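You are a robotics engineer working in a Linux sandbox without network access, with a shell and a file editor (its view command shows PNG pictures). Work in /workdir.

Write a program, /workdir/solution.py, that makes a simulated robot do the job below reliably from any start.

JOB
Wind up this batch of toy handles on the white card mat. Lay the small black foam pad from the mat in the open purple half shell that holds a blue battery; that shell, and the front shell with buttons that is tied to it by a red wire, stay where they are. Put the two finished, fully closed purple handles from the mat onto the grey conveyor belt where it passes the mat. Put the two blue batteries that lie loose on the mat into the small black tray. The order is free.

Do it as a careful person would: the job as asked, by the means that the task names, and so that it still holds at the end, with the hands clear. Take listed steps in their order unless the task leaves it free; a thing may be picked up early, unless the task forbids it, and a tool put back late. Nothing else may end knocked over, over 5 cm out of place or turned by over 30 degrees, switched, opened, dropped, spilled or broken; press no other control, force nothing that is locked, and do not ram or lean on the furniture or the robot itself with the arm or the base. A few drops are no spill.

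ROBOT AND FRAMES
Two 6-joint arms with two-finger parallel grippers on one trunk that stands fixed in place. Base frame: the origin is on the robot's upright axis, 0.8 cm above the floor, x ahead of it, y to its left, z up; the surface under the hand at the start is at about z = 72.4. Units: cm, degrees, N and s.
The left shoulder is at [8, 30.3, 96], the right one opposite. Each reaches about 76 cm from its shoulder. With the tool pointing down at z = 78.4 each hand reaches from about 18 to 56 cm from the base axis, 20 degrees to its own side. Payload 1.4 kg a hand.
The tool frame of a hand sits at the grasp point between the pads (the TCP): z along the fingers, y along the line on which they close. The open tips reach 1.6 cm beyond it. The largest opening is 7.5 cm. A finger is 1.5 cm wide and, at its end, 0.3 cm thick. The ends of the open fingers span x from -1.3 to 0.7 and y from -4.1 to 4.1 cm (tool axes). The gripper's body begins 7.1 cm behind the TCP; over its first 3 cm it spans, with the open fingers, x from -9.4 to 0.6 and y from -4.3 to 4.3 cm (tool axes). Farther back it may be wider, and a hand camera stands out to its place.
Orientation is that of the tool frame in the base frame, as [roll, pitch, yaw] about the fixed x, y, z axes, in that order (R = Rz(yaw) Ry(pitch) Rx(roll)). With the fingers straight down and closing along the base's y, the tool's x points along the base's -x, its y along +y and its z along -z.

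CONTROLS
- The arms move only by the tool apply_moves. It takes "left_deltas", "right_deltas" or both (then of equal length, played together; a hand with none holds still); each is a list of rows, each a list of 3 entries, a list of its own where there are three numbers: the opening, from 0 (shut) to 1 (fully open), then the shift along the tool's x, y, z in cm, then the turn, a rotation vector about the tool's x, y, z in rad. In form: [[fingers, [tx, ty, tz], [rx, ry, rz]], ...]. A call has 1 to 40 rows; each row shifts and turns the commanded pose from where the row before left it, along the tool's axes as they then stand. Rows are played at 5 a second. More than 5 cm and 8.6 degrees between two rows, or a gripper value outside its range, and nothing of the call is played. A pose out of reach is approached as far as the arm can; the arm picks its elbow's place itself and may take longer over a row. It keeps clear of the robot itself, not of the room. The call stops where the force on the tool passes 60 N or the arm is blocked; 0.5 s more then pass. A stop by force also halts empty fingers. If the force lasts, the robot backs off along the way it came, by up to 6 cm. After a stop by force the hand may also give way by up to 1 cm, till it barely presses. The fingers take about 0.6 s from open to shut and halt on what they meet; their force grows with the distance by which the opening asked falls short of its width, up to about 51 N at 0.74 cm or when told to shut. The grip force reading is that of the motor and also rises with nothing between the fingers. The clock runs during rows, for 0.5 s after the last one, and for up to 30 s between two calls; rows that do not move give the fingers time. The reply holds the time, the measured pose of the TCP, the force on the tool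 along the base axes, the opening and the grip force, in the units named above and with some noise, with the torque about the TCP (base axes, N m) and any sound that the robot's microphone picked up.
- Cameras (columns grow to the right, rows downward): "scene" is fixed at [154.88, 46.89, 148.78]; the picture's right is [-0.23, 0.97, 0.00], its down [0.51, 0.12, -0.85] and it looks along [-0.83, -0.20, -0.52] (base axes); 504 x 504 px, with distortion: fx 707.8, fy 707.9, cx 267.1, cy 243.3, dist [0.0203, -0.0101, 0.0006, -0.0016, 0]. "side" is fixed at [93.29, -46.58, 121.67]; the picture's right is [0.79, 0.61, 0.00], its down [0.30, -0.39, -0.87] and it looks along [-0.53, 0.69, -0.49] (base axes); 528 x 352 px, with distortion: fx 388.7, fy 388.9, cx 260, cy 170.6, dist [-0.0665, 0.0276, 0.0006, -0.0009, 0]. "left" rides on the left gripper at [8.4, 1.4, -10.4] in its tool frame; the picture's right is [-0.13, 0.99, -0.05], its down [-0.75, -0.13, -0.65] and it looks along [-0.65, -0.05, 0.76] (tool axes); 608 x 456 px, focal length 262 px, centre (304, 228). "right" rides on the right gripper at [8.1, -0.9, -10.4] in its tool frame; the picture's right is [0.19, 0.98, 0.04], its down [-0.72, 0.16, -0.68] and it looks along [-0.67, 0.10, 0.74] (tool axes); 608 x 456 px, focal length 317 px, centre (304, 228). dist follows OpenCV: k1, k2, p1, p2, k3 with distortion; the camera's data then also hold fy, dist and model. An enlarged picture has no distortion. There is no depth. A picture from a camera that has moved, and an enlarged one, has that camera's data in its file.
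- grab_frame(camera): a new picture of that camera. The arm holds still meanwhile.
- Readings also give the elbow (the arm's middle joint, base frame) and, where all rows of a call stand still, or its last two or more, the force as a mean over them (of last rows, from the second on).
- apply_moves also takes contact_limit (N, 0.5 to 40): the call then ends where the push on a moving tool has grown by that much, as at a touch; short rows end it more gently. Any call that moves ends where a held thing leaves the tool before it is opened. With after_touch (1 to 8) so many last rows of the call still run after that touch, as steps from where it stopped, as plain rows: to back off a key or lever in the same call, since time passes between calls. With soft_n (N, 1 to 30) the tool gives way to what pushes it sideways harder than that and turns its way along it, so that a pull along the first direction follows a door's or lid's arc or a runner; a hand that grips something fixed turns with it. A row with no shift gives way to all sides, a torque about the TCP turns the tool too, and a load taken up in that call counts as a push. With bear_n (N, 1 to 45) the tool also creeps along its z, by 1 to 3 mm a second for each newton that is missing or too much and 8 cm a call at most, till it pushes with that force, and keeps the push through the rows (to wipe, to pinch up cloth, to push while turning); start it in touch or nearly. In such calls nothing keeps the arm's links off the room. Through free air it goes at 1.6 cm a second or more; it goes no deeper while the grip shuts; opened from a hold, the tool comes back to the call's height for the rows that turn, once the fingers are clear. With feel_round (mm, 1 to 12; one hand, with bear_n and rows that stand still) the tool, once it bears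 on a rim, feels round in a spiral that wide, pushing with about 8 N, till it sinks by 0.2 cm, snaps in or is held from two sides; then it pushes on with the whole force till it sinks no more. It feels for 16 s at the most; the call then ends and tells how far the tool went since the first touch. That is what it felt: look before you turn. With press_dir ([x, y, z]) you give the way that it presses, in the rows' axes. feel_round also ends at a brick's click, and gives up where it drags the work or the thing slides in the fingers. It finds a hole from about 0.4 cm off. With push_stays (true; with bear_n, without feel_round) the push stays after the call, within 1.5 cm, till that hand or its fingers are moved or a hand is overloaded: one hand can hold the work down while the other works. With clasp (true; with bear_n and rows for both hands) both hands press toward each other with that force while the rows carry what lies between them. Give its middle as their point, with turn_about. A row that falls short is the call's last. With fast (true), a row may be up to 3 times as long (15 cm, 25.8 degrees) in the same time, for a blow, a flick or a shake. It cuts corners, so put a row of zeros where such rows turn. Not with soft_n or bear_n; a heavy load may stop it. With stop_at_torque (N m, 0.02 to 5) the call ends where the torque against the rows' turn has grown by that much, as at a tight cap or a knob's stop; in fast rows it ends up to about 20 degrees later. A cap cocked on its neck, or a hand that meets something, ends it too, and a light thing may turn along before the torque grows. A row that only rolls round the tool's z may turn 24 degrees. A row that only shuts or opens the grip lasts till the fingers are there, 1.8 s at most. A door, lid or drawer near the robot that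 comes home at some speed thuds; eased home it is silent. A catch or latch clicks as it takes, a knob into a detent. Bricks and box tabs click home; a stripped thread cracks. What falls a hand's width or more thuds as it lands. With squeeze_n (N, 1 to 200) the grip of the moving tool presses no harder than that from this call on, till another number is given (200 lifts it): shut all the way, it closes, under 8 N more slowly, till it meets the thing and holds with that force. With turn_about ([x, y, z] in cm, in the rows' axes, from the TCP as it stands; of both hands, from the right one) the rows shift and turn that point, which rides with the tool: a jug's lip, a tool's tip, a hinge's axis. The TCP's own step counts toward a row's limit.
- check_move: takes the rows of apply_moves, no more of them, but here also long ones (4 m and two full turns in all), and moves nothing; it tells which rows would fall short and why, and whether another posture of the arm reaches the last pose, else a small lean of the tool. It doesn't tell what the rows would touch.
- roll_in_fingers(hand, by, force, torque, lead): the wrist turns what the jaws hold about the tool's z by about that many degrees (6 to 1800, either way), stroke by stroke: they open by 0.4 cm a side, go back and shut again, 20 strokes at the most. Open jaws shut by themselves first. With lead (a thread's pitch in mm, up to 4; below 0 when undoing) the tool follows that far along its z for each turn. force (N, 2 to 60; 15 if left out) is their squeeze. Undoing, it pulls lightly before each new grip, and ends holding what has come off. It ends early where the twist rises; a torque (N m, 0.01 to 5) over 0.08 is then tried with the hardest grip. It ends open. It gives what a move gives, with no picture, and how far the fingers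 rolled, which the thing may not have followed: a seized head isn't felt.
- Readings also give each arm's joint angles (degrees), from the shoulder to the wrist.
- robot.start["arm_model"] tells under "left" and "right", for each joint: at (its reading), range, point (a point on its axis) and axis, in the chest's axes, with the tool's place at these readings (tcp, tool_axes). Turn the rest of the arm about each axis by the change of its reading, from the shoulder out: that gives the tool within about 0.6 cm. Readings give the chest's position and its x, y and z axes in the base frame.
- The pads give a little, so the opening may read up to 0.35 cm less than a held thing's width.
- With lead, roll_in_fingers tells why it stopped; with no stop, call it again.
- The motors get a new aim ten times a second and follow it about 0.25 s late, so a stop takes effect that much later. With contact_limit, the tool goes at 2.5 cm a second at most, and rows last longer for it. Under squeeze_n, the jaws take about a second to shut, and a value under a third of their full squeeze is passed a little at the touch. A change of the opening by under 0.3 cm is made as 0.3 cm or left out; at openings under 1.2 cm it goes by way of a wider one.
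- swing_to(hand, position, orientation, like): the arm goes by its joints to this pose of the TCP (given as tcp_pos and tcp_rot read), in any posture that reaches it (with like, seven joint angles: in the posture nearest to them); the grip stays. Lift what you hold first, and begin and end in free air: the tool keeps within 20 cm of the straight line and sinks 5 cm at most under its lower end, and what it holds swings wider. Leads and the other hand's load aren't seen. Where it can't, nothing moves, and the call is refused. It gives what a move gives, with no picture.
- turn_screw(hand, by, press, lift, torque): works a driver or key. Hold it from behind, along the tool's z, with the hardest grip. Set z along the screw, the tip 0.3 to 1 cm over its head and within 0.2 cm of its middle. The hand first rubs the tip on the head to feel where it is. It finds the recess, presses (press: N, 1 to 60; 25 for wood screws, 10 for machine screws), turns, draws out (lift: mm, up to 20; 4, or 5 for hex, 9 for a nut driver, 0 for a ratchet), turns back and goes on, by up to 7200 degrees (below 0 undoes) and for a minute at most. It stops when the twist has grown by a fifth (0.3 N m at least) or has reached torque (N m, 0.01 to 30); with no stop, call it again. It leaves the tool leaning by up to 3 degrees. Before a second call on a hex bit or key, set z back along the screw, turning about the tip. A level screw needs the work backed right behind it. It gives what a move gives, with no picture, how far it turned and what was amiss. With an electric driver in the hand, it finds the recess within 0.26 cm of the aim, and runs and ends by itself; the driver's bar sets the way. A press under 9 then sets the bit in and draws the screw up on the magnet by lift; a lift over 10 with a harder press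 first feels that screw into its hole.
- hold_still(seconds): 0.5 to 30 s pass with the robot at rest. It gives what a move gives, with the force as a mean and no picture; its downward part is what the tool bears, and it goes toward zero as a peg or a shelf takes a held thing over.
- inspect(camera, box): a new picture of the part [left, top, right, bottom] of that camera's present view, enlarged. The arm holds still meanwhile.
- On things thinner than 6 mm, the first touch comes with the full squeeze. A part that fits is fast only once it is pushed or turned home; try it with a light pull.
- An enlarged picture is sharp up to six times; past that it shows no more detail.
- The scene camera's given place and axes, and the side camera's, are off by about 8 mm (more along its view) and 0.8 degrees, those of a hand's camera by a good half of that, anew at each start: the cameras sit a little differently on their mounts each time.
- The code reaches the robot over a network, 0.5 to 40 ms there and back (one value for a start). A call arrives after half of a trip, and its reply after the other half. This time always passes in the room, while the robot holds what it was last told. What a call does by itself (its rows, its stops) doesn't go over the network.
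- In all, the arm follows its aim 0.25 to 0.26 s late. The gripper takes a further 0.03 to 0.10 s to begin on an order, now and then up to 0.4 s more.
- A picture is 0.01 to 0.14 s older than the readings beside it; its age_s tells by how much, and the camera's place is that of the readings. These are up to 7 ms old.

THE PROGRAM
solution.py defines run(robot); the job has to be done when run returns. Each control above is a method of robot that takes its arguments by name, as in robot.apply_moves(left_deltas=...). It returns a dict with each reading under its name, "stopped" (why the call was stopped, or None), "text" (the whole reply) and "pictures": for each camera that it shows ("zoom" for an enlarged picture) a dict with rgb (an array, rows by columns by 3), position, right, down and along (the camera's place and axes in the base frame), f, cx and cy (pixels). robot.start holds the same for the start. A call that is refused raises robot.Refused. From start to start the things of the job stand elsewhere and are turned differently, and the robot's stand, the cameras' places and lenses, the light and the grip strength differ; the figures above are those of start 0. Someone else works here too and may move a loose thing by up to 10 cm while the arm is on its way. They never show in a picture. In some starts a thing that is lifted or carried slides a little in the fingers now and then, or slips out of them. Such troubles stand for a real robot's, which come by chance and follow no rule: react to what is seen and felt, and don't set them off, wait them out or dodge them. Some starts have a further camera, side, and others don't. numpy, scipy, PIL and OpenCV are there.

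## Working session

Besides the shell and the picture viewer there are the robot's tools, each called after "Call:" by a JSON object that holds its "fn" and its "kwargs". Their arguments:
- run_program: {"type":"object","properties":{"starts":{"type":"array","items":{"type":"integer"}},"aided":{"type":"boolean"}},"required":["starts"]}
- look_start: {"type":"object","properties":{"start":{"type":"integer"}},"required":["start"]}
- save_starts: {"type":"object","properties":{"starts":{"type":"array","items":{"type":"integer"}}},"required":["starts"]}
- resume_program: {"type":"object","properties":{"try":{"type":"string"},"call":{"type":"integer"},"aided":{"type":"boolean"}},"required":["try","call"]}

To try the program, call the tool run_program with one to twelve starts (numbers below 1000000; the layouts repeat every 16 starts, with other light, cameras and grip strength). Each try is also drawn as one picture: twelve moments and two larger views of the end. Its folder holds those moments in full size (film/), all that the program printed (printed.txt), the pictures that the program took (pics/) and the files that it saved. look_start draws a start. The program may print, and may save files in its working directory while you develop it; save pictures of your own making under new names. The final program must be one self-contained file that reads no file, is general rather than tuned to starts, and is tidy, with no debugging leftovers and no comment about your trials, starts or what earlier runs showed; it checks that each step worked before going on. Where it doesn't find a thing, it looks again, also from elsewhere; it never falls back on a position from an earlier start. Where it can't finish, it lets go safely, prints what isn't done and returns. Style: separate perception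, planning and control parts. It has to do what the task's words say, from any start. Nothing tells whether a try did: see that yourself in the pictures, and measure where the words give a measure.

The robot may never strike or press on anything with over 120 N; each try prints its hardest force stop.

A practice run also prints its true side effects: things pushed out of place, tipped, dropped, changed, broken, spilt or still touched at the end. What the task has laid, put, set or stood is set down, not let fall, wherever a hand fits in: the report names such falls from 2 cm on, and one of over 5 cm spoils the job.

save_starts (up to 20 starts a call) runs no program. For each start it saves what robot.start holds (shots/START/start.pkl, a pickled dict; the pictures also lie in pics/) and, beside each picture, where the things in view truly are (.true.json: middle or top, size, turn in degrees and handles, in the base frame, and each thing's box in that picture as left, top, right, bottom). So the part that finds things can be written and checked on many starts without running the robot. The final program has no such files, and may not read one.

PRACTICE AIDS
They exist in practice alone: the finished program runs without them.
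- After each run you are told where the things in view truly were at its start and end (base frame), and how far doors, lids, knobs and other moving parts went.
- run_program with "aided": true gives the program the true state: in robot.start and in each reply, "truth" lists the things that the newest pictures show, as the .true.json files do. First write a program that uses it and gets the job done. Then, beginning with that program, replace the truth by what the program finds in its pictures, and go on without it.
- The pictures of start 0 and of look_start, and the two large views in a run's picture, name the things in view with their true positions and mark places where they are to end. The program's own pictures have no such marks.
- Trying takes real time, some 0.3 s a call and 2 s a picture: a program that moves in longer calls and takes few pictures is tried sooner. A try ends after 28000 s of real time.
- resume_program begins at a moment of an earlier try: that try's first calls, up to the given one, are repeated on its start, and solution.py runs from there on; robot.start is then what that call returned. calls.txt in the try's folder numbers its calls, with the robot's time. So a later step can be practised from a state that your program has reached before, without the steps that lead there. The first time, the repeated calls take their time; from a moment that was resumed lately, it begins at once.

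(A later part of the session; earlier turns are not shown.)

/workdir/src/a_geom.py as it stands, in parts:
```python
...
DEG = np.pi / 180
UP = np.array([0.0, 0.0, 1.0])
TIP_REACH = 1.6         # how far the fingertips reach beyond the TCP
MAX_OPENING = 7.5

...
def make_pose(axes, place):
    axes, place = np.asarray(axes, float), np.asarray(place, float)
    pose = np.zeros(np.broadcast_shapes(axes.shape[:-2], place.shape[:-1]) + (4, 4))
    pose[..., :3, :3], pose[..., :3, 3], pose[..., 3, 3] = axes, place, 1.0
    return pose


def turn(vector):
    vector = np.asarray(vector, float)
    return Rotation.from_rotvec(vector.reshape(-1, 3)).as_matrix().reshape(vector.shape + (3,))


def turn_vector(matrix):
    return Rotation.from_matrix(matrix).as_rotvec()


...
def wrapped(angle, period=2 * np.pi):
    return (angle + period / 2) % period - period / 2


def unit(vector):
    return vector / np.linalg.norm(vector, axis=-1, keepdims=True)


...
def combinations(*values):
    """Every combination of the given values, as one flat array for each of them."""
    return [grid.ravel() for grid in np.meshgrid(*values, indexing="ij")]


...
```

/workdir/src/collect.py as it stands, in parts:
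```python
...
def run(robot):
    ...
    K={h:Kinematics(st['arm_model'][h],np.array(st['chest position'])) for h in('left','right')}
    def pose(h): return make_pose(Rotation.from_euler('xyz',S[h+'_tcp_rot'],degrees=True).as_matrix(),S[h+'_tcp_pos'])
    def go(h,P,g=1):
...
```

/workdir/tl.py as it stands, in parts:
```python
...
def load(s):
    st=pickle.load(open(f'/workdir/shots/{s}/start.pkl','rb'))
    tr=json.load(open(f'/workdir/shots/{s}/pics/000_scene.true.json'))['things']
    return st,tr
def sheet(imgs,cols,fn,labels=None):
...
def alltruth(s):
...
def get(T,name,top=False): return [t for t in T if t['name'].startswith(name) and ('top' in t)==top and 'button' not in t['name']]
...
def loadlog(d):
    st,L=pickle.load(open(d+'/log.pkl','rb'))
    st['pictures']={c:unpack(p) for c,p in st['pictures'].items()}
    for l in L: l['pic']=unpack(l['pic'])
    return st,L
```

Call:
{"fn": "save_starts", "kwargs": {"starts": [20,21,22,23,24,25,26,27,28,29,30,31,32,33,34,35,36,37,38,39]}}

```text
shots/20: start.pkl, pics/000_scene.true.json, pics/000_right.true.json, pics/000_left.true.json, pics/000_side.true.json
shots/21: start.pkl, pics/000_scene.true.json, pics/000_right.true.json, pics/000_left.true.json, pics/000_side.true.json
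shots/22: start.pkl, pics/000_scene.true.json, pics/000_right.true.json, pics/000_left.true.json, pics/000_side.true.json
shots/23: start.pkl, pics/000_scene.true.json, pics/000_right.true.json, pics/000_left.true.json, pics/000_side.true.json
shots/24: start.pkl, pics/000_scene.true.json, pics/000_right.true.json, pics/000_left.true.json, pics/000_side.true.json
shots/25: start.pkl, pics/000_scene.true.json, pics/000_right.true.json, pics/000_left.true.json, pics/000_side.true.json
shots/26: start.pkl, pics/000_scene.true.json, pics/000_right.true.json, pics/000_left.true.json, pics/000_side.true.json
shots/27: start.pkl, pics/000_scene.true.json, pics/000_right.true.json, pics/000_left.true.json, pics/000_side.true.json
shots/28: start.pkl, pics/000_scene.true.json, pics/000_right.true.json, pics/000_left.true.json, pics/000_side.true.json
shots/29: start.pkl, pics/000_scene.true.json, pics/000_right.true.json, pics/000_left.true.json, pics/000_side.true.json
shots/30: start.pkl, pics/000_scene.true.json, pics/000_right.true.json, pics/000_left.true.json, pics/000_side.true.json
shots/31: start.pkl, pics/000_scene.true.json, pics/000_right.true.json, pics/000_left.true.json, pics/000_side.true.json
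shots/32: start.pkl, pics/000_scene.true.json, pics/000_right.true.json, pics/000_left.true.json, pics/000_side.true.json
shots/33: start.pkl, pics/000_scene.true.json, pics/000_right.true.json, pics/000_left.true.json, pics/000_side.true.json
shots/34: start.pkl, pics/000_scene.true.json, pics/000_right.true.json, pics/000_left.true.json, pics/000_side.true.json
shots/35: start.pkl, pics/000_scene.true.json, pics/000_right.true.json, pics/000_left.true.json, pics/000_side.true.json
shots/36: start.pkl, pics/000_scene.true.json, pics/000_right.true.json, pics/000_left.true.json, pics/000_side.true.json
shots/37: start.pkl, pics/000_scene.true.json, pics/000_right.true.json, pics/000_left.true.json, pics/000_side.true.json
shots/38: start.pkl, pics/000_scene.true.json, pics/000_right.true.json, pics/000_left.true.json, pics/000_side.true.json
shots/39: start.pkl, pics/000_scene.true.json, pics/000_right.true.json, pics/000_left.true.json, pics/000_side.true.json
```

Call:
{"fn": "save_starts", "kwargs": {"starts": [40,41,42,43,44,45,46,47,48,49,50,51,52,53,54,55,56,57,58,59]}}

```text
shots/40: start.pkl, pics/000_scene.true.json, pics/000_right.true.json, pics/000_left.true.json, pics/000_side.true.json
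shots/41: start.pkl, pics/000_scene.true.json, pics/000_right.true.json, pics/000_left.true.json, pics/000_side.true.json
shots/42: start.pkl, pics/000_scene.true.json, pics/000_right.true.json, pics/000_left.true.json, pics/000_side.true.json
shots/43: start.pkl, pics/000_scene.true.json, pics/000_right.true.json, pics/000_left.true.json, pics/000_side.true.json
shots/44: start.pkl, pics/000_scene.true.json, pics/000_right.true.json, pics/000_left.true.json, pics/000_side.true.json
shots/45: start.pkl, pics/000_scene.true.json, pics/000_right.true.json, pics/000_left.true.json, pics/000_side.true.json
shots/46: start.pkl, pics/000_scene.true.json, pics/000_right.true.json, pics/000_left.true.json, pics/000_side.true.json
shots/47: start.pkl, pics/000_scene.true.json, pics/000_right.true.json, pics/000_left.true.json, pics/000_side.true.json
shots/48: start.pkl, pics/000_scene.true.json, pics/000_right.true.json, pics/000_left.true.json, pics/000_side.true.json
shots/49: start.pkl, pics/000_scene.true.json, pics/000_right.true.json, pics/000_left.true.json, pics/000_side.true.json
shots/50: start.pkl, pics/000_scene.true.json, pics/000_right.true.json, pics/000_left.true.json, pics/000_side.true.json
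shots/51: start.pkl, pics/000_scene.true.json, pics/000_right.true.json, pics/000_left.true.json, pics/000_side.true.json
shots/52: start.pkl, pics/000_scene.true.json, pics/000_right.true.json, pics/000_left.true.json, pics/000_side.true.json
shots/53: start.pkl, pics/000_scene.true.json, pics/000_right.true.json, pics/000_left.true.json, pics/000_side.true.json
shots/54: start.pkl, pics/000_scene.true.json, pics/000_right.true.json, pics/000_left.true.json, pics/000_side.true.json
shots/55: start.pkl, pics/000_scene.true.json, pics/000_right.true.json, pics/000_left.true.json, pics/000_side.true.json
shots/56: start.pkl, pics/000_scene.true.json, pics/000_right.true.json, pics/000_left.true.json, pics/000_side.true.json
shots/57: start.pkl, pics/000_scene.true.json, pics/000_right.true.json, pics/000_left.true.json, pics/000_side.true.json
shots/58: start.pkl, pics/000_scene.true.json, pics/000_right.true.json, pics/000_left.true.json, pics/000_side.true.json
shots/59: start.pkl, pics/000_scene.true.json, pics/000_right.true.json, pics/000_left.true.json, pics/000_side.true.json
```

```bash
cd /workdir
cat > t2.py <<'E'
from tl import *
np.set_printoptions(precision=2,suppress=True,linewidth=200)
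def proj(p,X):
    d=np.array(X)-p['position']; return np.stack([d@p['right'],d@p['down']],-1)/(d@p['along'])[...,None]*p['f']+[p['cx'],p['cy']]
R={k:[] for k in('white','belt','table','purple','blue','print','tray','rail')}; cams=[]
for s in range(60):
    st,tr=load(s);T=alltruth(s);p=st['pictures']['scene'];I=p['rgb'].astype(float)
    b=get(T,'conveyor',1)[0];k=b['size'][0]/56.3;a=np.radians(b['yaw']+90);n=np.array([np.cos(a),np.sin(a),0]);t=np.array([-n[1],n[0],0])
    mc=np.array(b['top'])+k*(4.08*t-30.56*n)
    def col(X,r=2):
        u,v=proj(p,X).round().astype(int).clip(3,500);return np.median(I[v-r:v+r+1,u-r:u+r+1].reshape(-1,3),0)
    w=col(mc+k*(5*t-9*n));R['white'].append(w)
    R['belt'].append(col(b['top'])/w);R['table'].append(col(mc+k*(-27*t+10*n))/w);R['print'].append(col(mc+k*(11*t+1*n),8)/w);R['tray'].append(col(get(T,'small parts',1)[0]['top'])/w)
    for name,key in(('finished','purple'),('spare batt','blue')):
        for x in get(tr,name):
            if 'box' not in x: continue
            l,u,r,d=x['box'];P=I[u:d+1,l:r+1].reshape(-1,3)/w;P=P[(P[:,2]-P[:,0])>0.6*np.percentile(P[:,2]-P[:,0],95)]
            R[key].append(np.median(P,0))
    d=mc-p['position'];C=np.array([proj(p,mc+k*(i*t+j*n)) for i in(-23,23) for j in(-14.5,14.5)])
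    cams.append([np.degrees(np.arcsin(-d[2]/np.linalg.norm(d))),np.degrees(np.arctan2(-d@t,-d@n)),p['f']/np.linalg.norm(d),min(C.min(),504-C.max()),'side' in st['pictures']])
for k,v in R.items():
    if v: print(k,*np.percentile(v,[0,10,50,90,100],axis=0))
print(np.percentile(np.array(cams,float),[0,10,50,90,100],axis=0))
E
python3 t2.py
```

```text
white [45. 39. 41.] [197.  198.9 195.9] [222.  220.  221.5] [248.1 250.3 254.1] [255. 255. 255.]
belt [0.38 0.45 0.48] [0.42 0.49 0.52] [0.48 0.55 0.6 ] [0.59 0.66 0.71] [2.42 3.   3.  ]
table [0.08 0.12 0.1 ] [0.12 0.18 0.15] [0.17 0.24 0.2 ] [0.25 0.34 0.33] [0.94 1.33 1.07]
purple [0.17 0.16 0.33] [0.21 0.2  0.44] [0.24 0.23 0.52] [0.28 0.27 0.63] [1.16 1.21 2.83]
blue [0.11 0.36 0.66] [0.16 0.41 0.74] [0.23 0.47 0.87] [0.33 0.57 0.99] [1.16 2.62 4.32]
print [0.2  0.22 0.22] [0.21 0.24 0.24] [0.25 0.33 0.36] [0.37 0.43 0.46] [1.02 1.08 1.07]
tray [0.03 0.04 0.04] [0.12 0.12 0.12] [0.22 0.23 0.23] [0.45 0.45 0.43] [1.29 1.46 1.29]
[[ 32.51 -93.73   3.45 -37.86   1.  ]
 [ 35.54 -38.24   4.16  -2.75   1.  ]
 [ 44.54  11.78   4.54  60.82   1.  ]
 [ 55.57  62.41   5.5  113.14   1.  ]
 [ 65.05 143.63   5.88 147.49   1.  ]]
```

```bash
cd /workdir && cat >> t2.py <<'E'
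cams=np.array(cams,float)
idx=list(np.argsort(-abs(cams[:,1]))[:8])+[i for i in np.argsort(cams[:,3])[:9]]
idx=[i for i in dict.fromkeys(idx) if i not in (4,7)][:12];print(cams[idx])
sheet([cv2.resize(load(s)[0]['pictures']['scene']['rgb'],(400,400),interpolation=cv2.INTER_AREA) for s in idx],4,'view/a.png',idx)
E
python3 t2.py | tail -12
```

```text
[[ 61.57 143.63   3.45  71.11   1.  ]
 [ 45.81 120.14   4.33  39.04   1.  ]
 [ 48.65 -93.73   3.62 147.49   1.  ]
 [ 55.68  82.29   5.33  79.78   1.  ]
 [ 40.07  71.63   3.67 110.27   1.  ]
 [ 55.56  61.39   4.69  54.95   1.  ]
 [ 52.98  18.64   5.65 -37.86   1.  ]
 [ 35.53  22.98   5.5  -24.21   1.  ]
 [ 50.47  30.36   4.82 -15.87   1.  ]
 [ 49.13  23.22   5.58 -14.48   1.  ]
 [ 49.4   19.01   4.85  -7.83   1.  ]
 [ 46.54  19.79   5.58  -3.91   1.  ]]
```

View /workdir/view/a.png

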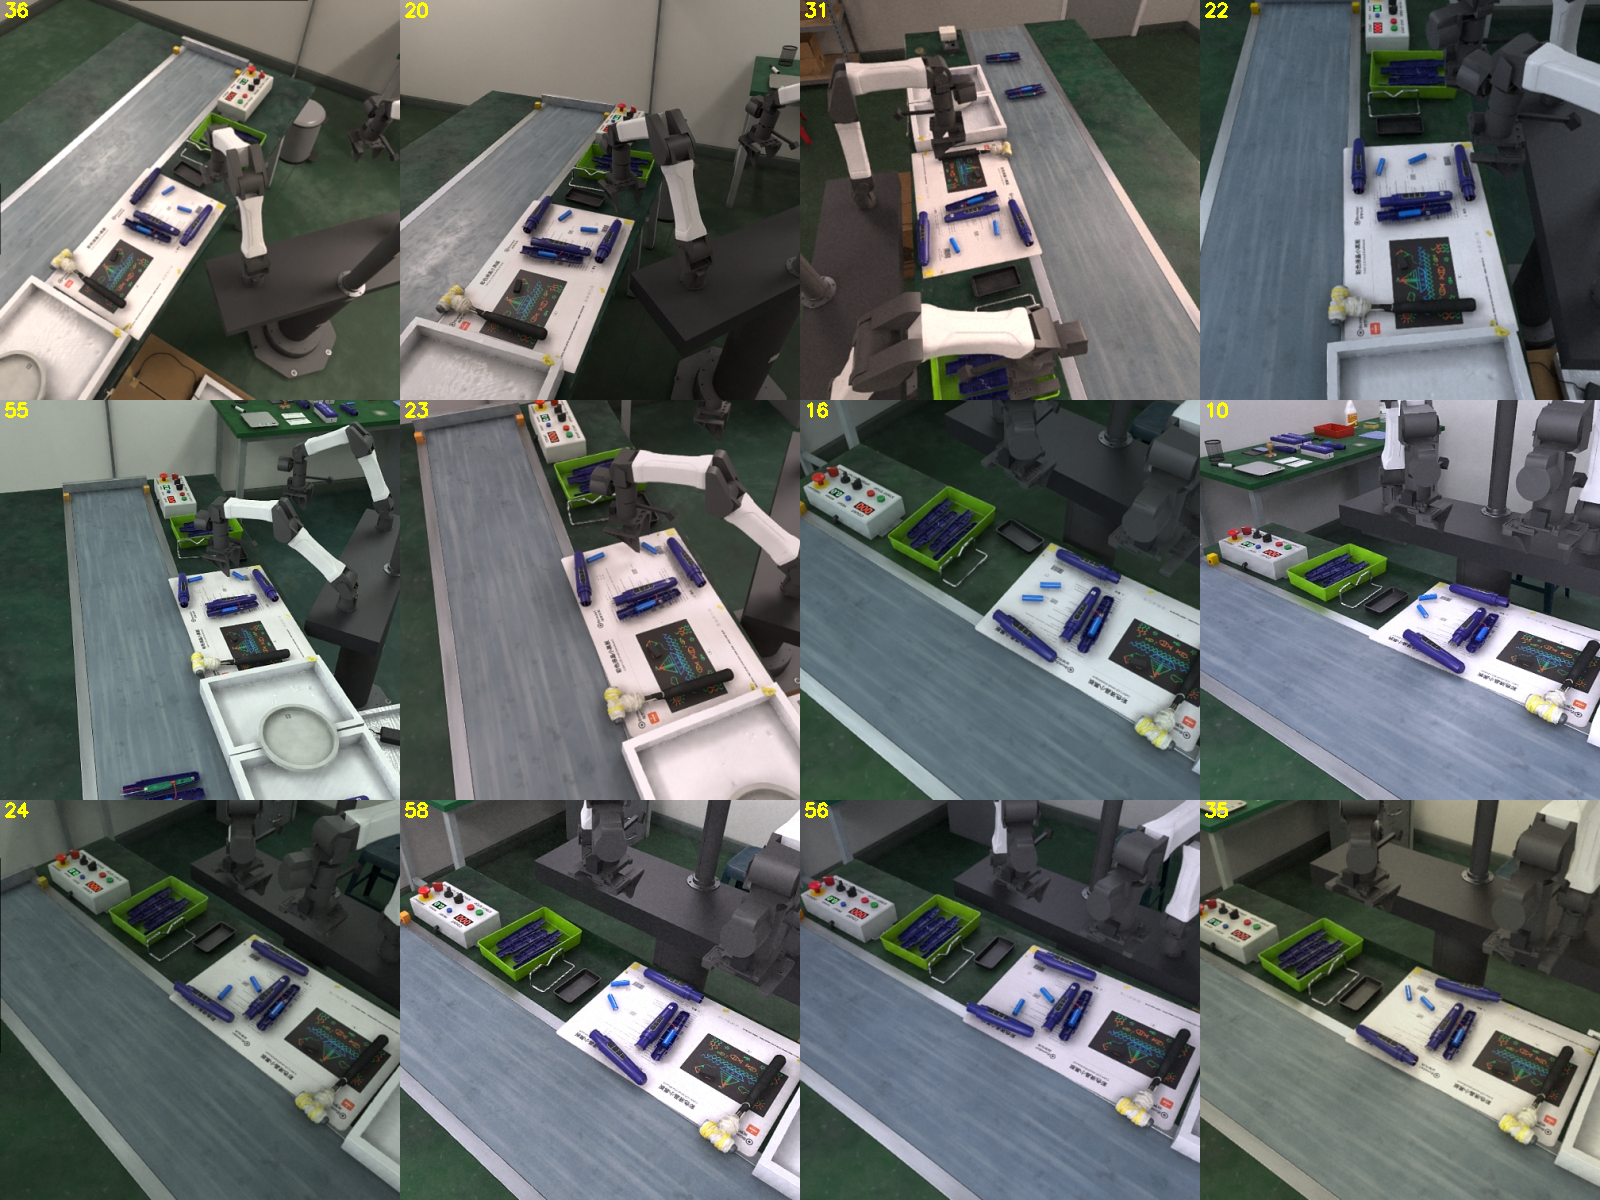

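```bash
cd /workdir && cat >> src/a_geom.py <<'E'


@dataclass
class Box:
    """An upright box: a thing on the bench or an area of it.  Its length lies along yaw."""
    centre: np.ndarray
    yaw: float
    length: float
    width: float
    height: float = 0.0

    @property
    def pose(self):
        return make_pose(turn(self.yaw * UP), self.centre)

    def at(self, along=0.0, across=0.0, up=0.0):
        local = np.stack(np.broadcast_arrays(along, across, up), -1)
        return local @ self.pose[:3, :3].T + self.centre

    def local(self, points):
        return (points - self.centre) @ self.pose[:3, :3]

    def distance(self, points):
        """Level distance of points from the outline, below 0 inside it."""
        beyond = np.abs(self.local(points)[..., :2]) - [self.length / 2, self.width / 2]
        return np.linalg.norm(np.maximum(beyond, 0), axis=-1) + np.minimum(beyond.max(-1), 0)

    def corners(self):
        along, across, up = combinations(*[[-0.5, 0.5]] * 3)
        return self.at(along * self.length, across * self.width, up * self.height)

    def grown(self, margin):
        return replace(self, length=self.length + 2 * margin, width=self.width + 2 * margin)

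    def lifted_to(self, z):
        return replace(self, centre=np.array([*self.centre[:2], z]))
E
cat > src/b_view.py <<'E'


# ======================================================================================
# Perception: pictures and shapes in them
# ======================================================================================

class Raster:
    """A level area of the bench as a grid of pixels, seen from above."""

    def __init__(self, area, scale):
        self.area, self.scale = area, scale
        self.size = (int(area.length * scale), int(area.width * scale))
        corner = area.at(*(-(np.array(self.size) - 1) / (2 * scale)))
        self.matrix = np.column_stack([area.pose[:3, :2] / scale, corner])

    def points(self, pixels=None):
        if pixels is None:
            pixels = np.stack(np.meshgrid(*map(np.arange, self.size)), -1)
        return pixels @ self.matrix[:, :2].T + self.matrix[:, 2]

    def pixels(self, points):
        return self.area.local(points)[..., :2] * self.scale + (np.array(self.size) - 1) / 2

    def sample(self, image, points):
        return sample(image, self.pixels(points))


@dataclass
class View:
    """A picture with its camera's pose (axes: right, down, along) and its usable pixels."""
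    rgb: np.ndarray
    pose: np.ndarray
    lens: np.ndarray
    usable: np.ndarray

    @classmethod
    def of(cls, picture):
        axes = np.column_stack([picture["right"], picture["down"], picture["along"]])
        lens = np.array([[picture["f"], 0, picture["cx"] - 0.5],
                         [0, picture["f"], picture["cy"] - 0.5], [0, 0, 1]])
        return cls(picture["rgb"].astype(np.float32),
                   make_pose(turn(turn_vector(axes)), picture["position"]), lens,
                   np.ones(picture["rgb"].shape[:2], np.float32))

    @property
    def size(self):
        return np.array(self.rgb.shape[1::-1])

    def project(self, points):
        seen = (points - self.pose[:3, 3]) @ self.pose[:3, :3] @ self.lens.T
        return seen[..., :2] / np.maximum(seen[..., 2:], 0.5)

    def rays(self, points):
        """Unit directions towards points, in the camera's axes."""
        return unit((points - self.pose[:3, 3]) @ self.pose[:3, :3])

    def flat(self, raster):
        """The picture laid onto a raster, and where on the raster it is usable."""
        matrix = raster.matrix - np.outer(self.pose[:3, 3], [0, 0, 1])
        warp = self.lens @ self.pose[:3, :3].T @ matrix
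        shrink = self.lens[0, 0] / np.linalg.norm(raster.area.centre - self.pose[:3, 3]) / raster.scale
        rgb = blurred(self.rgb, 0.4 * shrink) if shrink > 1.2 else self.rgb
        rgb, usable = (cv2.warpPerspective(image, warp, raster.size,
                                           flags=cv2.INTER_LINEAR | cv2.WARP_INVERSE_MAP)
                       for image in (rgb, self.usable))
        ahead = (raster.points() - self.pose[:3, 3]) @ self.pose[:3, 2] > 0
        return rgb, (usable > 0.99) & ahead


def blurred(image, sigma):
    return cv2.GaussianBlur(np.asarray(image, np.float32), (0, 0), sigma)


def spread(mask, radius):
    """The mask grown by a radius in pixels, or shrunk by a negative one."""
    disc = cv2.getStructuringElement(cv2.MORPH_ELLIPSE, (2 * round(abs(radius)) + 1,) * 2)
    return (cv2.dilate if radius > 0 else cv2.erode)(mask.astype(np.uint8), disc) > 0


def sample(image, pixels):
    pixels = np.asarray(pixels, np.float32)
    table = pixels.reshape(-1, pixels.shape[-2] if pixels.ndim > 1 else 1, 2)
    values = cv2.remap(np.asarray(image, np.float32), table, None, cv2.INTER_LINEAR)
    return values.reshape(pixels.shape[:-1] + image.shape[2:])


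def fill_hull(image, pixels, value):
    hull = cv2.convexHull(np.round(np.clip(pixels, -2e4, 2e4)).astype(np.int32))
    cv2.fillConvexPoly(image, hull, value)


def on_plane(pose, rays, z):
    """Where a camera's rays meet the level plane at height z."""
    directions = rays @ pose[:3, :3].T
    return pose[:3, 3] + directions * ((z - pose[2, 3]) / directions[..., 2:])


def mosaic(views, raster):
    """Overlapping views as one picture on a raster, with their exposures evened out."""
    flats = [view.flat(raster) for view in views]
    equations, sides = [0.01 * np.eye(len(flats))], [np.zeros(len(flats))]
    for i, (first, first_seen) in enumerate(flats):
        for j, (second, second_seen) in enumerate(flats[:i]):
            shared = first_seen & second_seen
            if shared.sum() > 50:
                equations.append(np.eye(len(flats))[[i]] - np.eye(len(flats))[[j]])
                sides.append([np.log((second[shared].mean() + 1) / (first[shared].mean() + 1))])
    gains = np.exp(np.linalg.lstsq(np.vstack(equations), np.concatenate(sides), rcond=None)[0])
    total, weights = 0.0, 0.0
    for gain, (rgb, seen) in zip(gains, flats):
        weight = np.minimum(cv2.distanceTransform(seen.astype(np.uint8), cv2.DIST_L2, 3), 50)
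        total, weights = total + gain * rgb * weight[..., None], weights + weight
    return (total / np.maximum(weights, 1e-6)[..., None]).astype(np.float32), weights > 0


class Colours:
    """The colour classes of a picture, by ratios that don't change with its exposure."""

    def __init__(self, rgb, seen, white=(1.0, 1.0, 1.0)):
        red, green, blue = np.moveaxis(blurred(rgb, 0.7) / np.float32(white) + 6, -1, 0)
        self.seen = seen
        self.grey = (red + green + blue) / 3
        self.cool, self.bluish = np.log(green / red), np.log(blue / green)
        self.greenish = (self.cool - self.bluish) / 2
        self.blue = seen & (self.bluish > 0.22) & (self.cool > 0.33)
        self.purple = seen & (self.bluish > 0.3) & (self.cool > -0.35) & ~self.blue
        self.red = seen & (self.cool < -0.5) & (self.bluish > -0.25)


def box_sums(raster, evidence, yaw, sizes):
    """For boxes of one yaw and several sizes: the evidence in them (cm2), at every place."""
    side = int(np.hypot(*raster.size))
    turned = Raster(Box(raster.area.centre, yaw, side / raster.scale, side / raster.scale),
                    raster.scale)
    corner, right, down = raster.pixels(turned.points(np.array([[0, 0], [1, 0], [0, 1]])))
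    warp = np.column_stack([right - corner, down - corner, corner])
    image = cv2.warpAffine(np.float32(evidence), warp, turned.size,
                           flags=cv2.INTER_LINEAR | cv2.WARP_INVERSE_MAP) / raster.scale ** 2
    for size in sizes:
        kernel = [2 * round(extent * raster.scale / 2 - 0.5) + 1 for extent in size]
        sums = cv2.boxFilter(image, -1, kernel, normalize=False, borderType=cv2.BORDER_CONSTANT)
        yield cv2.warpAffine(sums, warp, raster.size)


def best_box(raster, evidence, sizes, yaws, layers=((0.0, 1.0),), allowed=None):
    """The box that gathers the most evidence, and how much.  Each of the layers is a
    margin round the box with the weight that the evidence within that margin gets."""
    best, most = None, -np.inf
    for yaw in yaws:
        sums = box_sums(raster, evidence, yaw, [(length + 2 * margin, width + 2 * margin)
                                                for length, width in sizes for margin, _ in layers])
        for size in sizes:
            score = sum(weight * next(sums) for _, weight in layers)
            _, top, _, place = cv2.minMaxLoc(score, None if allowed is None else np.uint8(allowed))
            if top > most:
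                best, most = Box(raster.points(np.array(place)), yaw, *size), top
    return best, most


def refined_box(raster, evidence, box, give=0.15):
    """The box near the given one that holds the most evidence; its sides may give a little."""
    along, across = combinations((np.arange(48) - 23.5) / 48, (np.arange(16) - 7.5) / 16)
    smooth = blurred(evidence, 0.08 * raster.scale + 0.5)

    def changed(x):
        length, width = np.array([box.length, box.width]) * (1 + give * np.tanh(x[3:]))
        return replace(box, centre=box.at(x[0], x[1]), yaw=box.yaw + 2 * x[2] / box.length,
                       length=length, width=width)

    def loss(x):
        new = changed(x)
        inside = raster.sample(smooth, new.at(along * new.length, across * new.width))
        return 0.02 * x @ x - float(inside.mean()) * new.length * new.width

    simplex = np.vstack([np.zeros(5), 0.4 * np.eye(5)])
    return changed(minimize(loss, simplex[0], method="Nelder-Mead",
                            options={"initial_simplex": simplex, "xatol": 0.02, "fatol": 0.01}).x)


def find_mat(view, z):
    """The card mat as it would lie at height z, its length pointing to the robot's left,
    and the colour of its white.  It is the white sheet on which the purple things lie."""
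    raster = Raster(Box(np.array([45.0, 0.0, z]), 0.0, 150, 240), 2)
    colours = Colours(*view.flat(raster))
    bright = colours.grey > 0.75 * np.percentile(colours.grey[colours.seen], 97)
    crowded = blurred(colours.purple, 16) * blurred(bright, 16) ** 2
    if crowded.max() < 1e-3:
        return None
    middle = raster.points(np.array(cv2.minMaxLoc(crowded)[3]))

    raster = Raster(Box(middle, 0.0, 110, 110), 2)
    rgb, seen = view.flat(raster)
    grey, distance = rgb.mean(-1), np.linalg.norm(raster.points() - middle, axis=-1)
    near = seen & (distance < 10)
    white = np.median(rgb[near & (grey >= np.percentile(grey[near], 60))], axis=0)
    purple = spread(Colours(rgb, seen, white / white.mean()).purple, 2)
    evidence = np.clip((grey / white.mean() - 0.7) / 0.25, -1, 1) * (seen & ~purple)
    outline = ((0.0, 2.0), (2.0, -1.0), (-2.0, -1.0))
    mat, _ = best_box(raster, evidence, [(MAT_SHAPE * w, w) for w in np.arange(23.5, 42, 2)],
                      np.arange(0, 180, 4) * DEG, outline, distance < 20)
    mat, _ = best_box(raster, evidence, [(MAT_SHAPE * w, w) for w in mat.width + np.arange(-2, 3)],
                      mat.yaw + np.arange(-4, 4.1, 0.5) * DEG, outline, distance < 20)
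    if mat.pose[:2, 1] @ mat.centre[:2] > 0:
        mat.yaw += np.pi
    return mat, white / white.mean()
E
sed -i 's/^MAX_OPENING = 7.5/MAX_OPENING = 7.5\nMAT_SHAPE = 1.58        # length of the mat over its width/' src/a_geom.py
cat >> tl.py <<'E'
def truemat(s):
    T=alltruth(s);b=get(T,'conveyor',1)[0];k=b['size'][0]/56.3;a=np.radians(b['yaw']+90);n=np.array([np.cos(a),np.sin(a),0]);t=np.array([-n[1],n[0],0])
    m=get(T,'card mat',1)
    return (np.array(m[0]['top']) if m else np.array(b['top'])+k*(4.08*t-30.56*n+[0,0,.25])),a+np.radians(92),k
np.set_printoptions(precision=2,suppress=True,linewidth=200)
E
cat > t3.py <<'E'
from tl import *
import time
for f in ('a_geom','b_view'): exec(open(f'src/{f}.py').read())
E=[]
for s in range(60):
    st,_=load(s);v=View.of(st['pictures']['scene']);t=time.time()
    mat,w=find_mat(v,79.);c,yaw,k=truemat(s)
    r=(v.pose[2,3]-c[2])/(v.pose[2,3]-79);p=v.pose[:3,3]+(mat.centre-v.pose[:3,3])*r
    E.append([*(p-c)[:2],wrapped(mat.yaw-yaw)/DEG,mat.width*r-29.1*k,time.time()-t])
    if np.abs(E[-1][:4]).max()>2.5: print(s,np.array(E[-1]))
print(np.mean(E,0),np.std(E,0))
E
python3 t3.py
```

```text
0 [3.67 0.17 0.5  0.96 0.65]
2 [-3.84  2.78  1.    3.77  0.64]
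3 [-0.36 -1.1  -1.    3.53  0.66]
4 [-2.22 -0.41 -0.5   3.39  0.67]
6 [-0.68  8.84 -4.5   8.82  0.62]
7 [-1.84  1.91  0.5   3.46  0.63]
10 [0.4  0.36 0.5  2.71 0.61]
14 [-2.03 -0.55  0.    3.02  0.63]
15 [0.67 1.66 0.   2.61 0.66]
16 [-0.76  2.85  0.    3.94  0.66]
18 [-0.12  1.   -1.    3.82  0.63]
19 [-0.5  -0.31 -0.5   2.61  0.63]
20 [-0.25 -2.   -0.5   2.78  0.63]
21 [ 0.93 -0.81  0.5   2.71  0.63]
22 [ 1.48 -0.14  0.5   2.74  0.64]
23 [-1.75  0.35  0.    4.18  0.63]
24 [-0.11  1.69  0.    3.66  0.62]
25 [-0.96 -1.22  1.    3.52  0.62]
26 [1.4  0.33 0.5  2.74 0.62]
27 [ 0.56 -0.21  0.    4.51  0.61]
29 [ 0.07  0.68 -0.5   2.65  0.62]
34 [-2.56  0.77  1.    4.77  0.61]
35 [ 2.5   0.46 -2.5   2.84  0.63]
36 [ 0.89  0.81 -0.5   4.34  0.66]
38 [ 1.2   1.26 -0.5   3.48  0.61]
40 [-0.5  -0.65  0.5   2.68  0.63]
42 [ 0.49  3.29 -2.5   3.83  0.6 ]
43 [-0.62 -0.47 -0.5   3.02  0.62]
44 [0.13 2.29 1.   3.14 0.62]
46 [-3.43  2.95 -1.    5.82  0.66]
47 [-0.88  1.42 -1.5   4.37  0.65]
48 [ 0.49 -2.13  0.5   3.33  0.63]
49 [-2.68  3.82 -2.    5.34  0.65]
50 [-0.68  2.1  -1.    4.84  0.67]
52 [-1.19 -0.75  0.5   3.44  0.63]
54 [0.8  2.11 0.   2.7  0.65]
55 [ 0.5  -1.72  0.    3.63  0.64]
56 [-2.2   1.74  0.    4.62  0.65]
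57 [0.18 0.09 0.   2.83 0.65]
58 [ 1.31  1.56 -2.5   3.    0.63]
59 [-1.28  2.69  0.    3.1   0.62]
[-0.12  0.55 -0.11  3.1   0.63] [1.43 1.78 1.07 1.24 0.02]
```

```bash
cd /workdir && cat >> tl.py <<'E'
def drawbox(I,raster,b,col=(255,0,0)):
    P=raster.pixels(b.at(np.array([-1,1,1,-1])*b.length/2,np.array([-1,-1,1,1])*b.width/2))
    cv2.polylines(I,[(P*16).round().astype(np.int32)],True,col,1,cv2.LINE_AA,4)
def u8(x): return np.ascontiguousarray(np.clip(x,0,255).astype(np.uint8))
E
cat > t4.py <<'E'
from tl import *
for f in ('a_geom','b_view'): exec(open(f'src/{f}.py').read())
O=[]
for s in (6,46,27):
    st,_=load(s);v=View.of(st['pictures']['scene'])
    mat,w=find_mat(v,79.);r=Raster(mat.grown(10),6);I=u8(v.flat(r)[0]);drawbox(I,r,mat);O.append(I)
sheet(O,3,'view/a.png')
E
python3 t4.py
```

```text
(no output)
```

View /workdir/view/a.png

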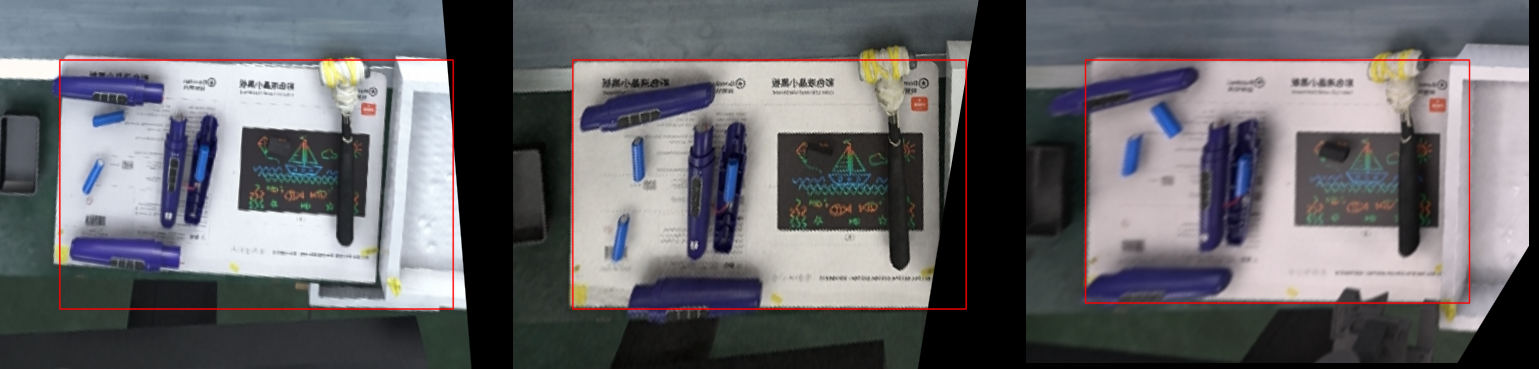

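```bash
cd /workdir && sed -i 's/MAT_SHAPE = 1.58/MAT_SHAPE = 1.53/' src/a_geom.py && python3 - <<'E'
import re
s=open('src/b_view.py').read()
a=s.index("    purple = spread(Colours(rgb, seen, white"); b=s.index("    if mat.pose[:2, 1]")
s=s[:a]+'''    purple = spread(Colours(rgb, seen, white / white.mean()).purple, 2)
    evidence = np.clip((grey / white.mean() - 0.7) / 0.2, -1.5, 1) * (seen & ~purple)

    def outline(width, yaws):
        box, score = best_box(raster, evidence, [(MAT_SHAPE * width, width)], yaws,
                              ((0.0, 2.0), (1.0, -1.0), (-1.0, -1.0)), distance < 20)
        return score / width, box

    mat = max((outline(width, np.arange(0, 180, 3) * DEG) for width in np.arange(26.5, 43)),
              key=lambda fit: fit[0])[1]
    mat = max((outline(width, mat.yaw + np.arange(-3, 3.1, 0.5) * DEG)
               for width in mat.width + np.arange(-2, 3)), key=lambda fit: fit[0])[1]
'''+s[b:]
s=s.replace("Box(middle, 0.0, 110, 110)","Box(middle, 0.0, 100, 100)")
open('src/b_view.py','w').write(s)
E
sed -i 's/29.1\*k/32*k/' t3.py; python3 t3.py
```

```text
0 [ 3.67  0.17  0.   -0.85  1.4 ]
2 [-3.84  3.27  0.    1.58  1.36]
3 [-0.36 -2.73  0.   -0.41  1.39]
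34 [-2.56 -0.69  2.    0.62  1.34]
46 [-2.96  0.6  -1.    1.57  1.36]
49 [-2.68  1.15  0.5   1.34  1.41]
59 [-1.28  2.69 -1.    0.73  1.25]
[-0.04 -0.08 -0.15  0.09  1.38] [1.47 1.18 0.96 0.65 0.05]
```

```bash
cd /workdir && cat > t5.py <<'E'
from tl import *
for f in ('a_geom','b_view'): exec(open(f'src/{f}.py').read())
def tool(S,h): return make_pose(Rotation.from_euler('xyz',S[h+'_tcp_rot'],degrees=True).as_matrix(),S[h+'_tcp_pos'])
sc=40
Y,Z=np.meshgrid(np.arange(-8,8,1/sc),np.arange(3,-12,-1/sc))
def grid(I,x0):
    I=u8(I)
    for k in range(0,I.shape[1],sc): I[::4,k]=(255,255,0); cv2.putText(I,str(x0+k//sc),(k+1,12),0,0.4,(255,0,0))
    for k in range(0,I.shape[0],sc): I[k,::4]=(255,255,0); cv2.putText(I,str(3-k//sc),(1,k+12),0,0.4,(255,0,0))
    return I
A=0
for s in range(60):
    st,_=load(s)
    for h in('left','right'):
        v=View.of(st['pictures'][h]);v.pose=np.linalg.inv(tool(st,h))@v.pose
        A=A+sample(v.rgb,v.project(np.stack([0*Y+0.3,Y,Z],-1)))/120
O=[grid(A*1.5,-8)]
st,_=load(5);v=View.of(st['pictures']['side']);v.pose=np.linalg.inv(tool(st,'left'))@v.pose;print(v.pose[:3,3])
X,Z=np.meshgrid(np.arange(-12,13,1/20),np.arange(3,-27,-1/20));sc=20
O.append(grid(1.6*sample(v.rgb,v.project(np.stack([X,0*X+3.75,Z],-1))),-12))
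st,_=load(14);v=View.of(st['pictures']['side']);v.pose=np.linalg.inv(tool(st,'left'))@v.pose;print(v.pose[:3,3])
O.append(grid(1.6*sample(v.rgb,v.project(np.stack([X,0*X,Z],-1))),-12))
L=pickle.load(open('runs/003_start0/log.pkl','rb'))
O+= [u8(L[k][1]['pictures']['zoom']['rgb']*1.8) for k in(-3,-2)]
st,L=loadlog('runs/005_start5');O.append(u8([l for l in L if l['tag']=='mat_tips'][0]['pic']['rgb']))
sheet(O,3,'view/a.png')
E
python3 t5.py
```

```text
[-61.01  70.6  -10.87]
[ 38.24  45.77 -28.73]
```

View /workdir/view/a.png

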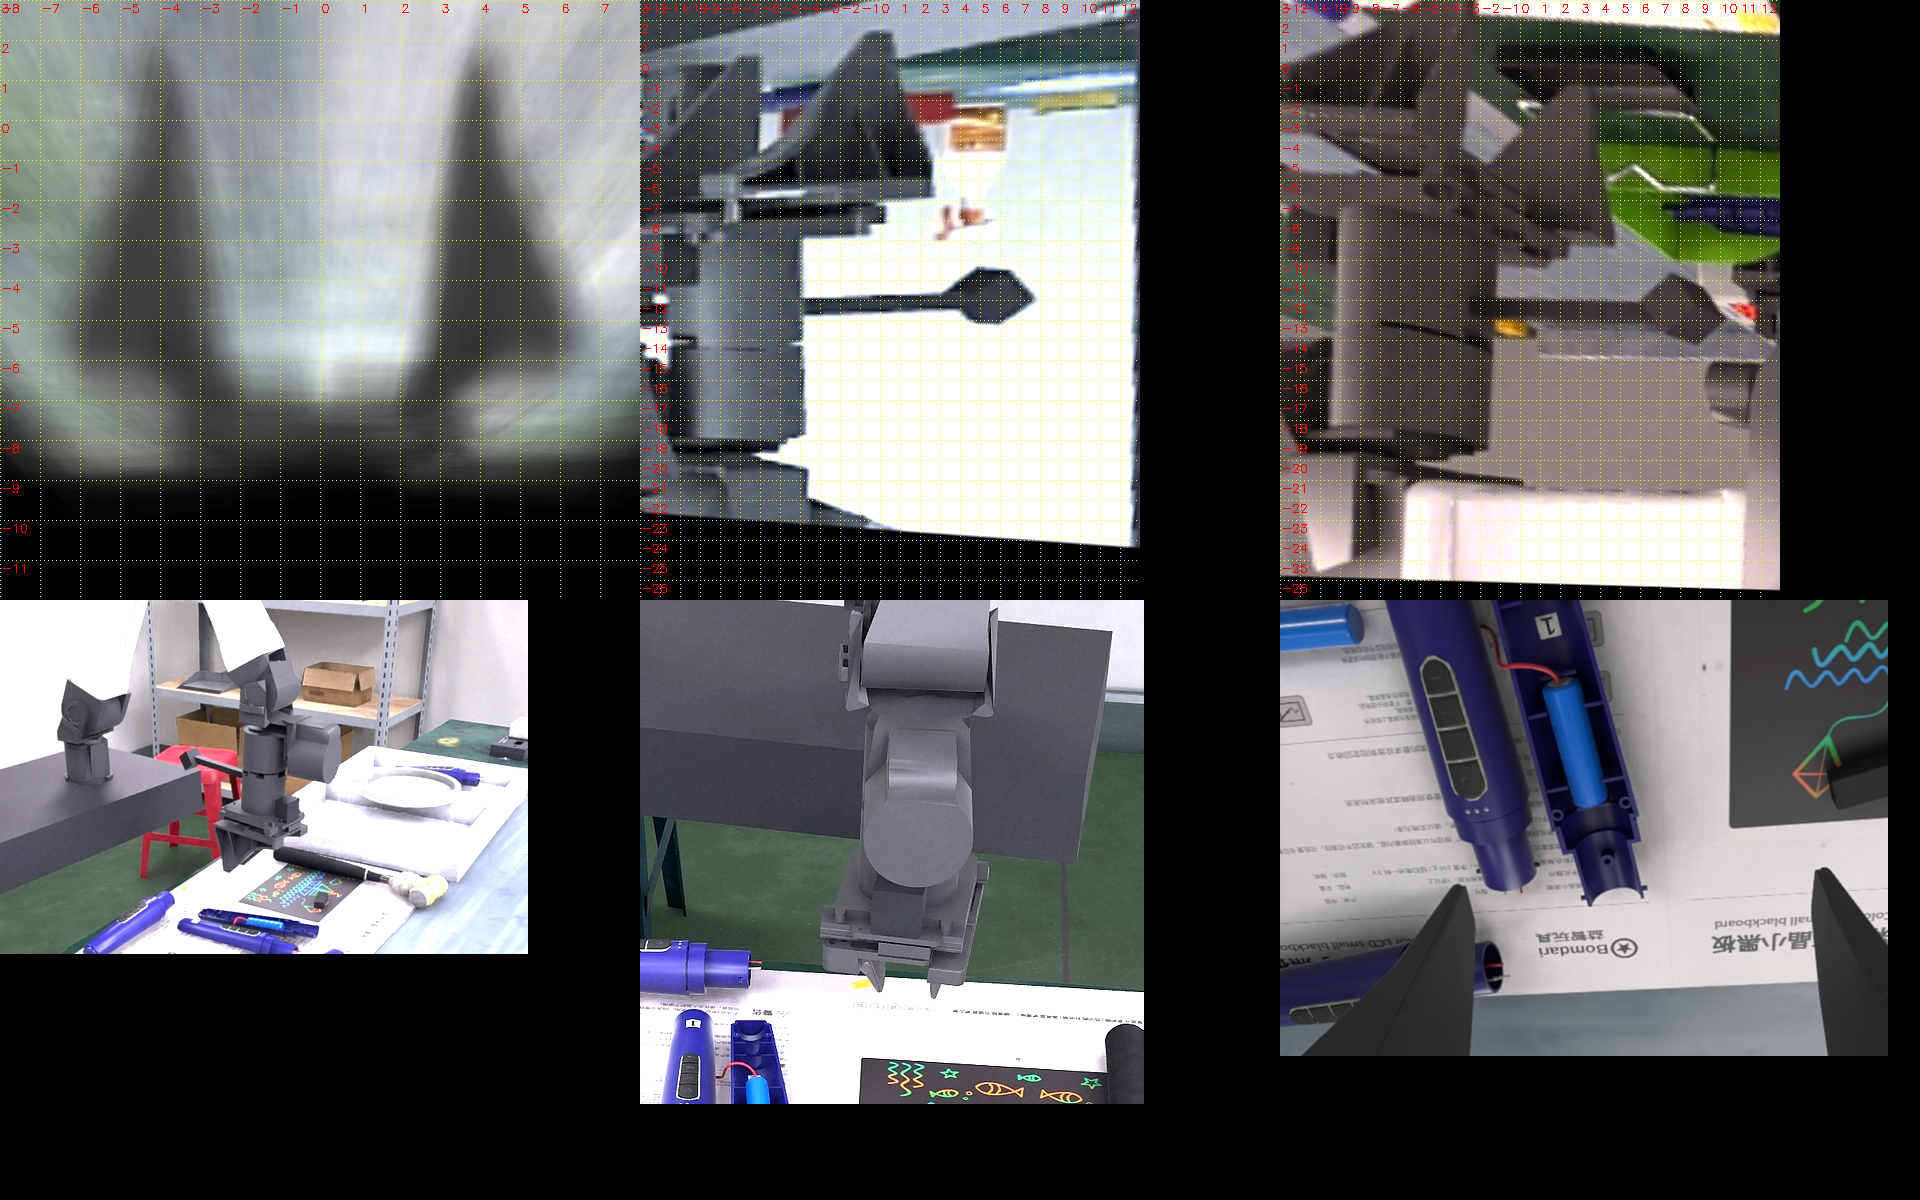

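```bash
cd /workdir && cat >> tl.py <<'E'
from scipy.spatial.transform import Rotation
def tool(S,h):
    P=np.eye(4);P[:3,:3]=Rotation.from_euler('xyz',S[h+'_tcp_rot'],degrees=True).as_matrix();P[:3,3]=S[h+'_tcp_pos'];return P
E
cat > t6.py <<'E'
from tl import *
for f in ('a_geom','b_view'): exec(open(f'src/{f}.py').read())
sc=60
D=[]
for s in range(60):
    st,_=load(s)
    for h in('left','right'):
        v=View.of(st['pictures'][h]);v.pose=np.linalg.inv(tool(st,h))@v.pose
        g=v.rgb.max(-1); tips=[]
        for sg in(-1,1):
            Y,Z=np.meshgrid(np.arange(2,6,1/sc),np.arange(3.5,-1.5,-1/sc))
            I=sample(g,v.project(np.stack([0*Y+0.4,sg*Y,Z],-1)))
            d=np.median(I[-30:,110:130]); b=np.percentile(I[:200],60)
            if b<2.2*d or np.percentile(I[:40,60:170],10)<0.7*b: tips.append(None);continue
            m=cv2.morphologyEx(np.uint8(I<(d+b)/2),cv2.MORPH_OPEN,np.ones((5,5)));l=ndimage.label(m)[0];m=l==l[-15,120]
            if l[-15,120]==0 or m[:200].mean()>0.16: tips.append(None);continue
            r=np.nonzero(m.any(1))[0][0]; c=np.nonzero(m[r+8])[0].mean()
            if m[r+8].sum()>25: tips.append(None);continue
            tips.append((sg*(2+c/sc),3.5-r/sc,d,b))
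        D.append((s,h,v,tips))
A=np.array([t[:2] for d in D for t in d[3] if t]);print(len(A),np.abs(A).mean(0),np.abs(A).std(0))
B=np.array([[t[1][0]-t[0][0],t[1][1]-t[0][1],(t[0][1]+t[1][1])/2] for *_,t in D if all(t)]);print(len(B),B.mean(0),B.std(0),np.median(B,0))
O=[]
for near in(0,1):
    M=0;n=0
    for s,h,v,tips in D:
        for sg,t in zip((-1,1),tips):
            if t and ((h=='left')==(sg>0))==near:
                Y,Z=np.meshgrid(np.arange(-2,3,1/100),np.arange(0.5,-8,-1/100))
                M=M+np.clip((sample(v.rgb.max(-1),v.project(np.stack([0*Y+0.4,sg*Y+t[0],Z+t[1]],-1)))-t[2])/(t[3]-t[2]),0,1);n+=1
    M/=n
    print(near,n)
    for dz in (0.03,0.1,0.2,0.4,0.8,1.2,1.6,2,2.5,3,4,5,6,7):
        row=M[int(50+dz*100)];c=np.nonzero(row<0.5*np.percentile(row,80))[0]
        if len(c): print('  ',dz,round(c[0]/100-2,2),round(c[-1]/100-2,2),end=';')
E
python3 t6.py
```

```text
32 [3.98 1.69] [0.39 0.37]
1 [7.96 0.   1.6 ] [0. 0. 0.] [7.96 0.   1.6 ]
0 23
   0.03 -0.03 0.13;   0.1 -0.14 0.15;   0.2 -0.19 0.17;   0.4 -0.27 0.21;   0.8 -0.42 0.28;   1.2 -0.57 0.35;   1.6 -0.69 0.42;   2 -0.78 0.49;   2.5 -0.87 0.58;   3 -0.97 0.73;   4 -1.14 1.16;   5 -1.38 1.58;   6 -1.49 1.96;   7 -1.56 2.3;1 9
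   0.03 -0.04 0.1;   0.1 -0.13 0.13;   0.2 -0.16 0.16;   0.4 -0.22 0.19;   0.8 -0.31 0.26;   1.2 -0.41 0.34;   1.6 -0.51 0.4;   2 -0.55 0.47;   2.5 -0.56 0.56;   3 -0.63 0.72;   4 -0.83 1.14;   5 -0.95 1.57;   6 -1.05 1.98;   7 -1.15 2.22;
```

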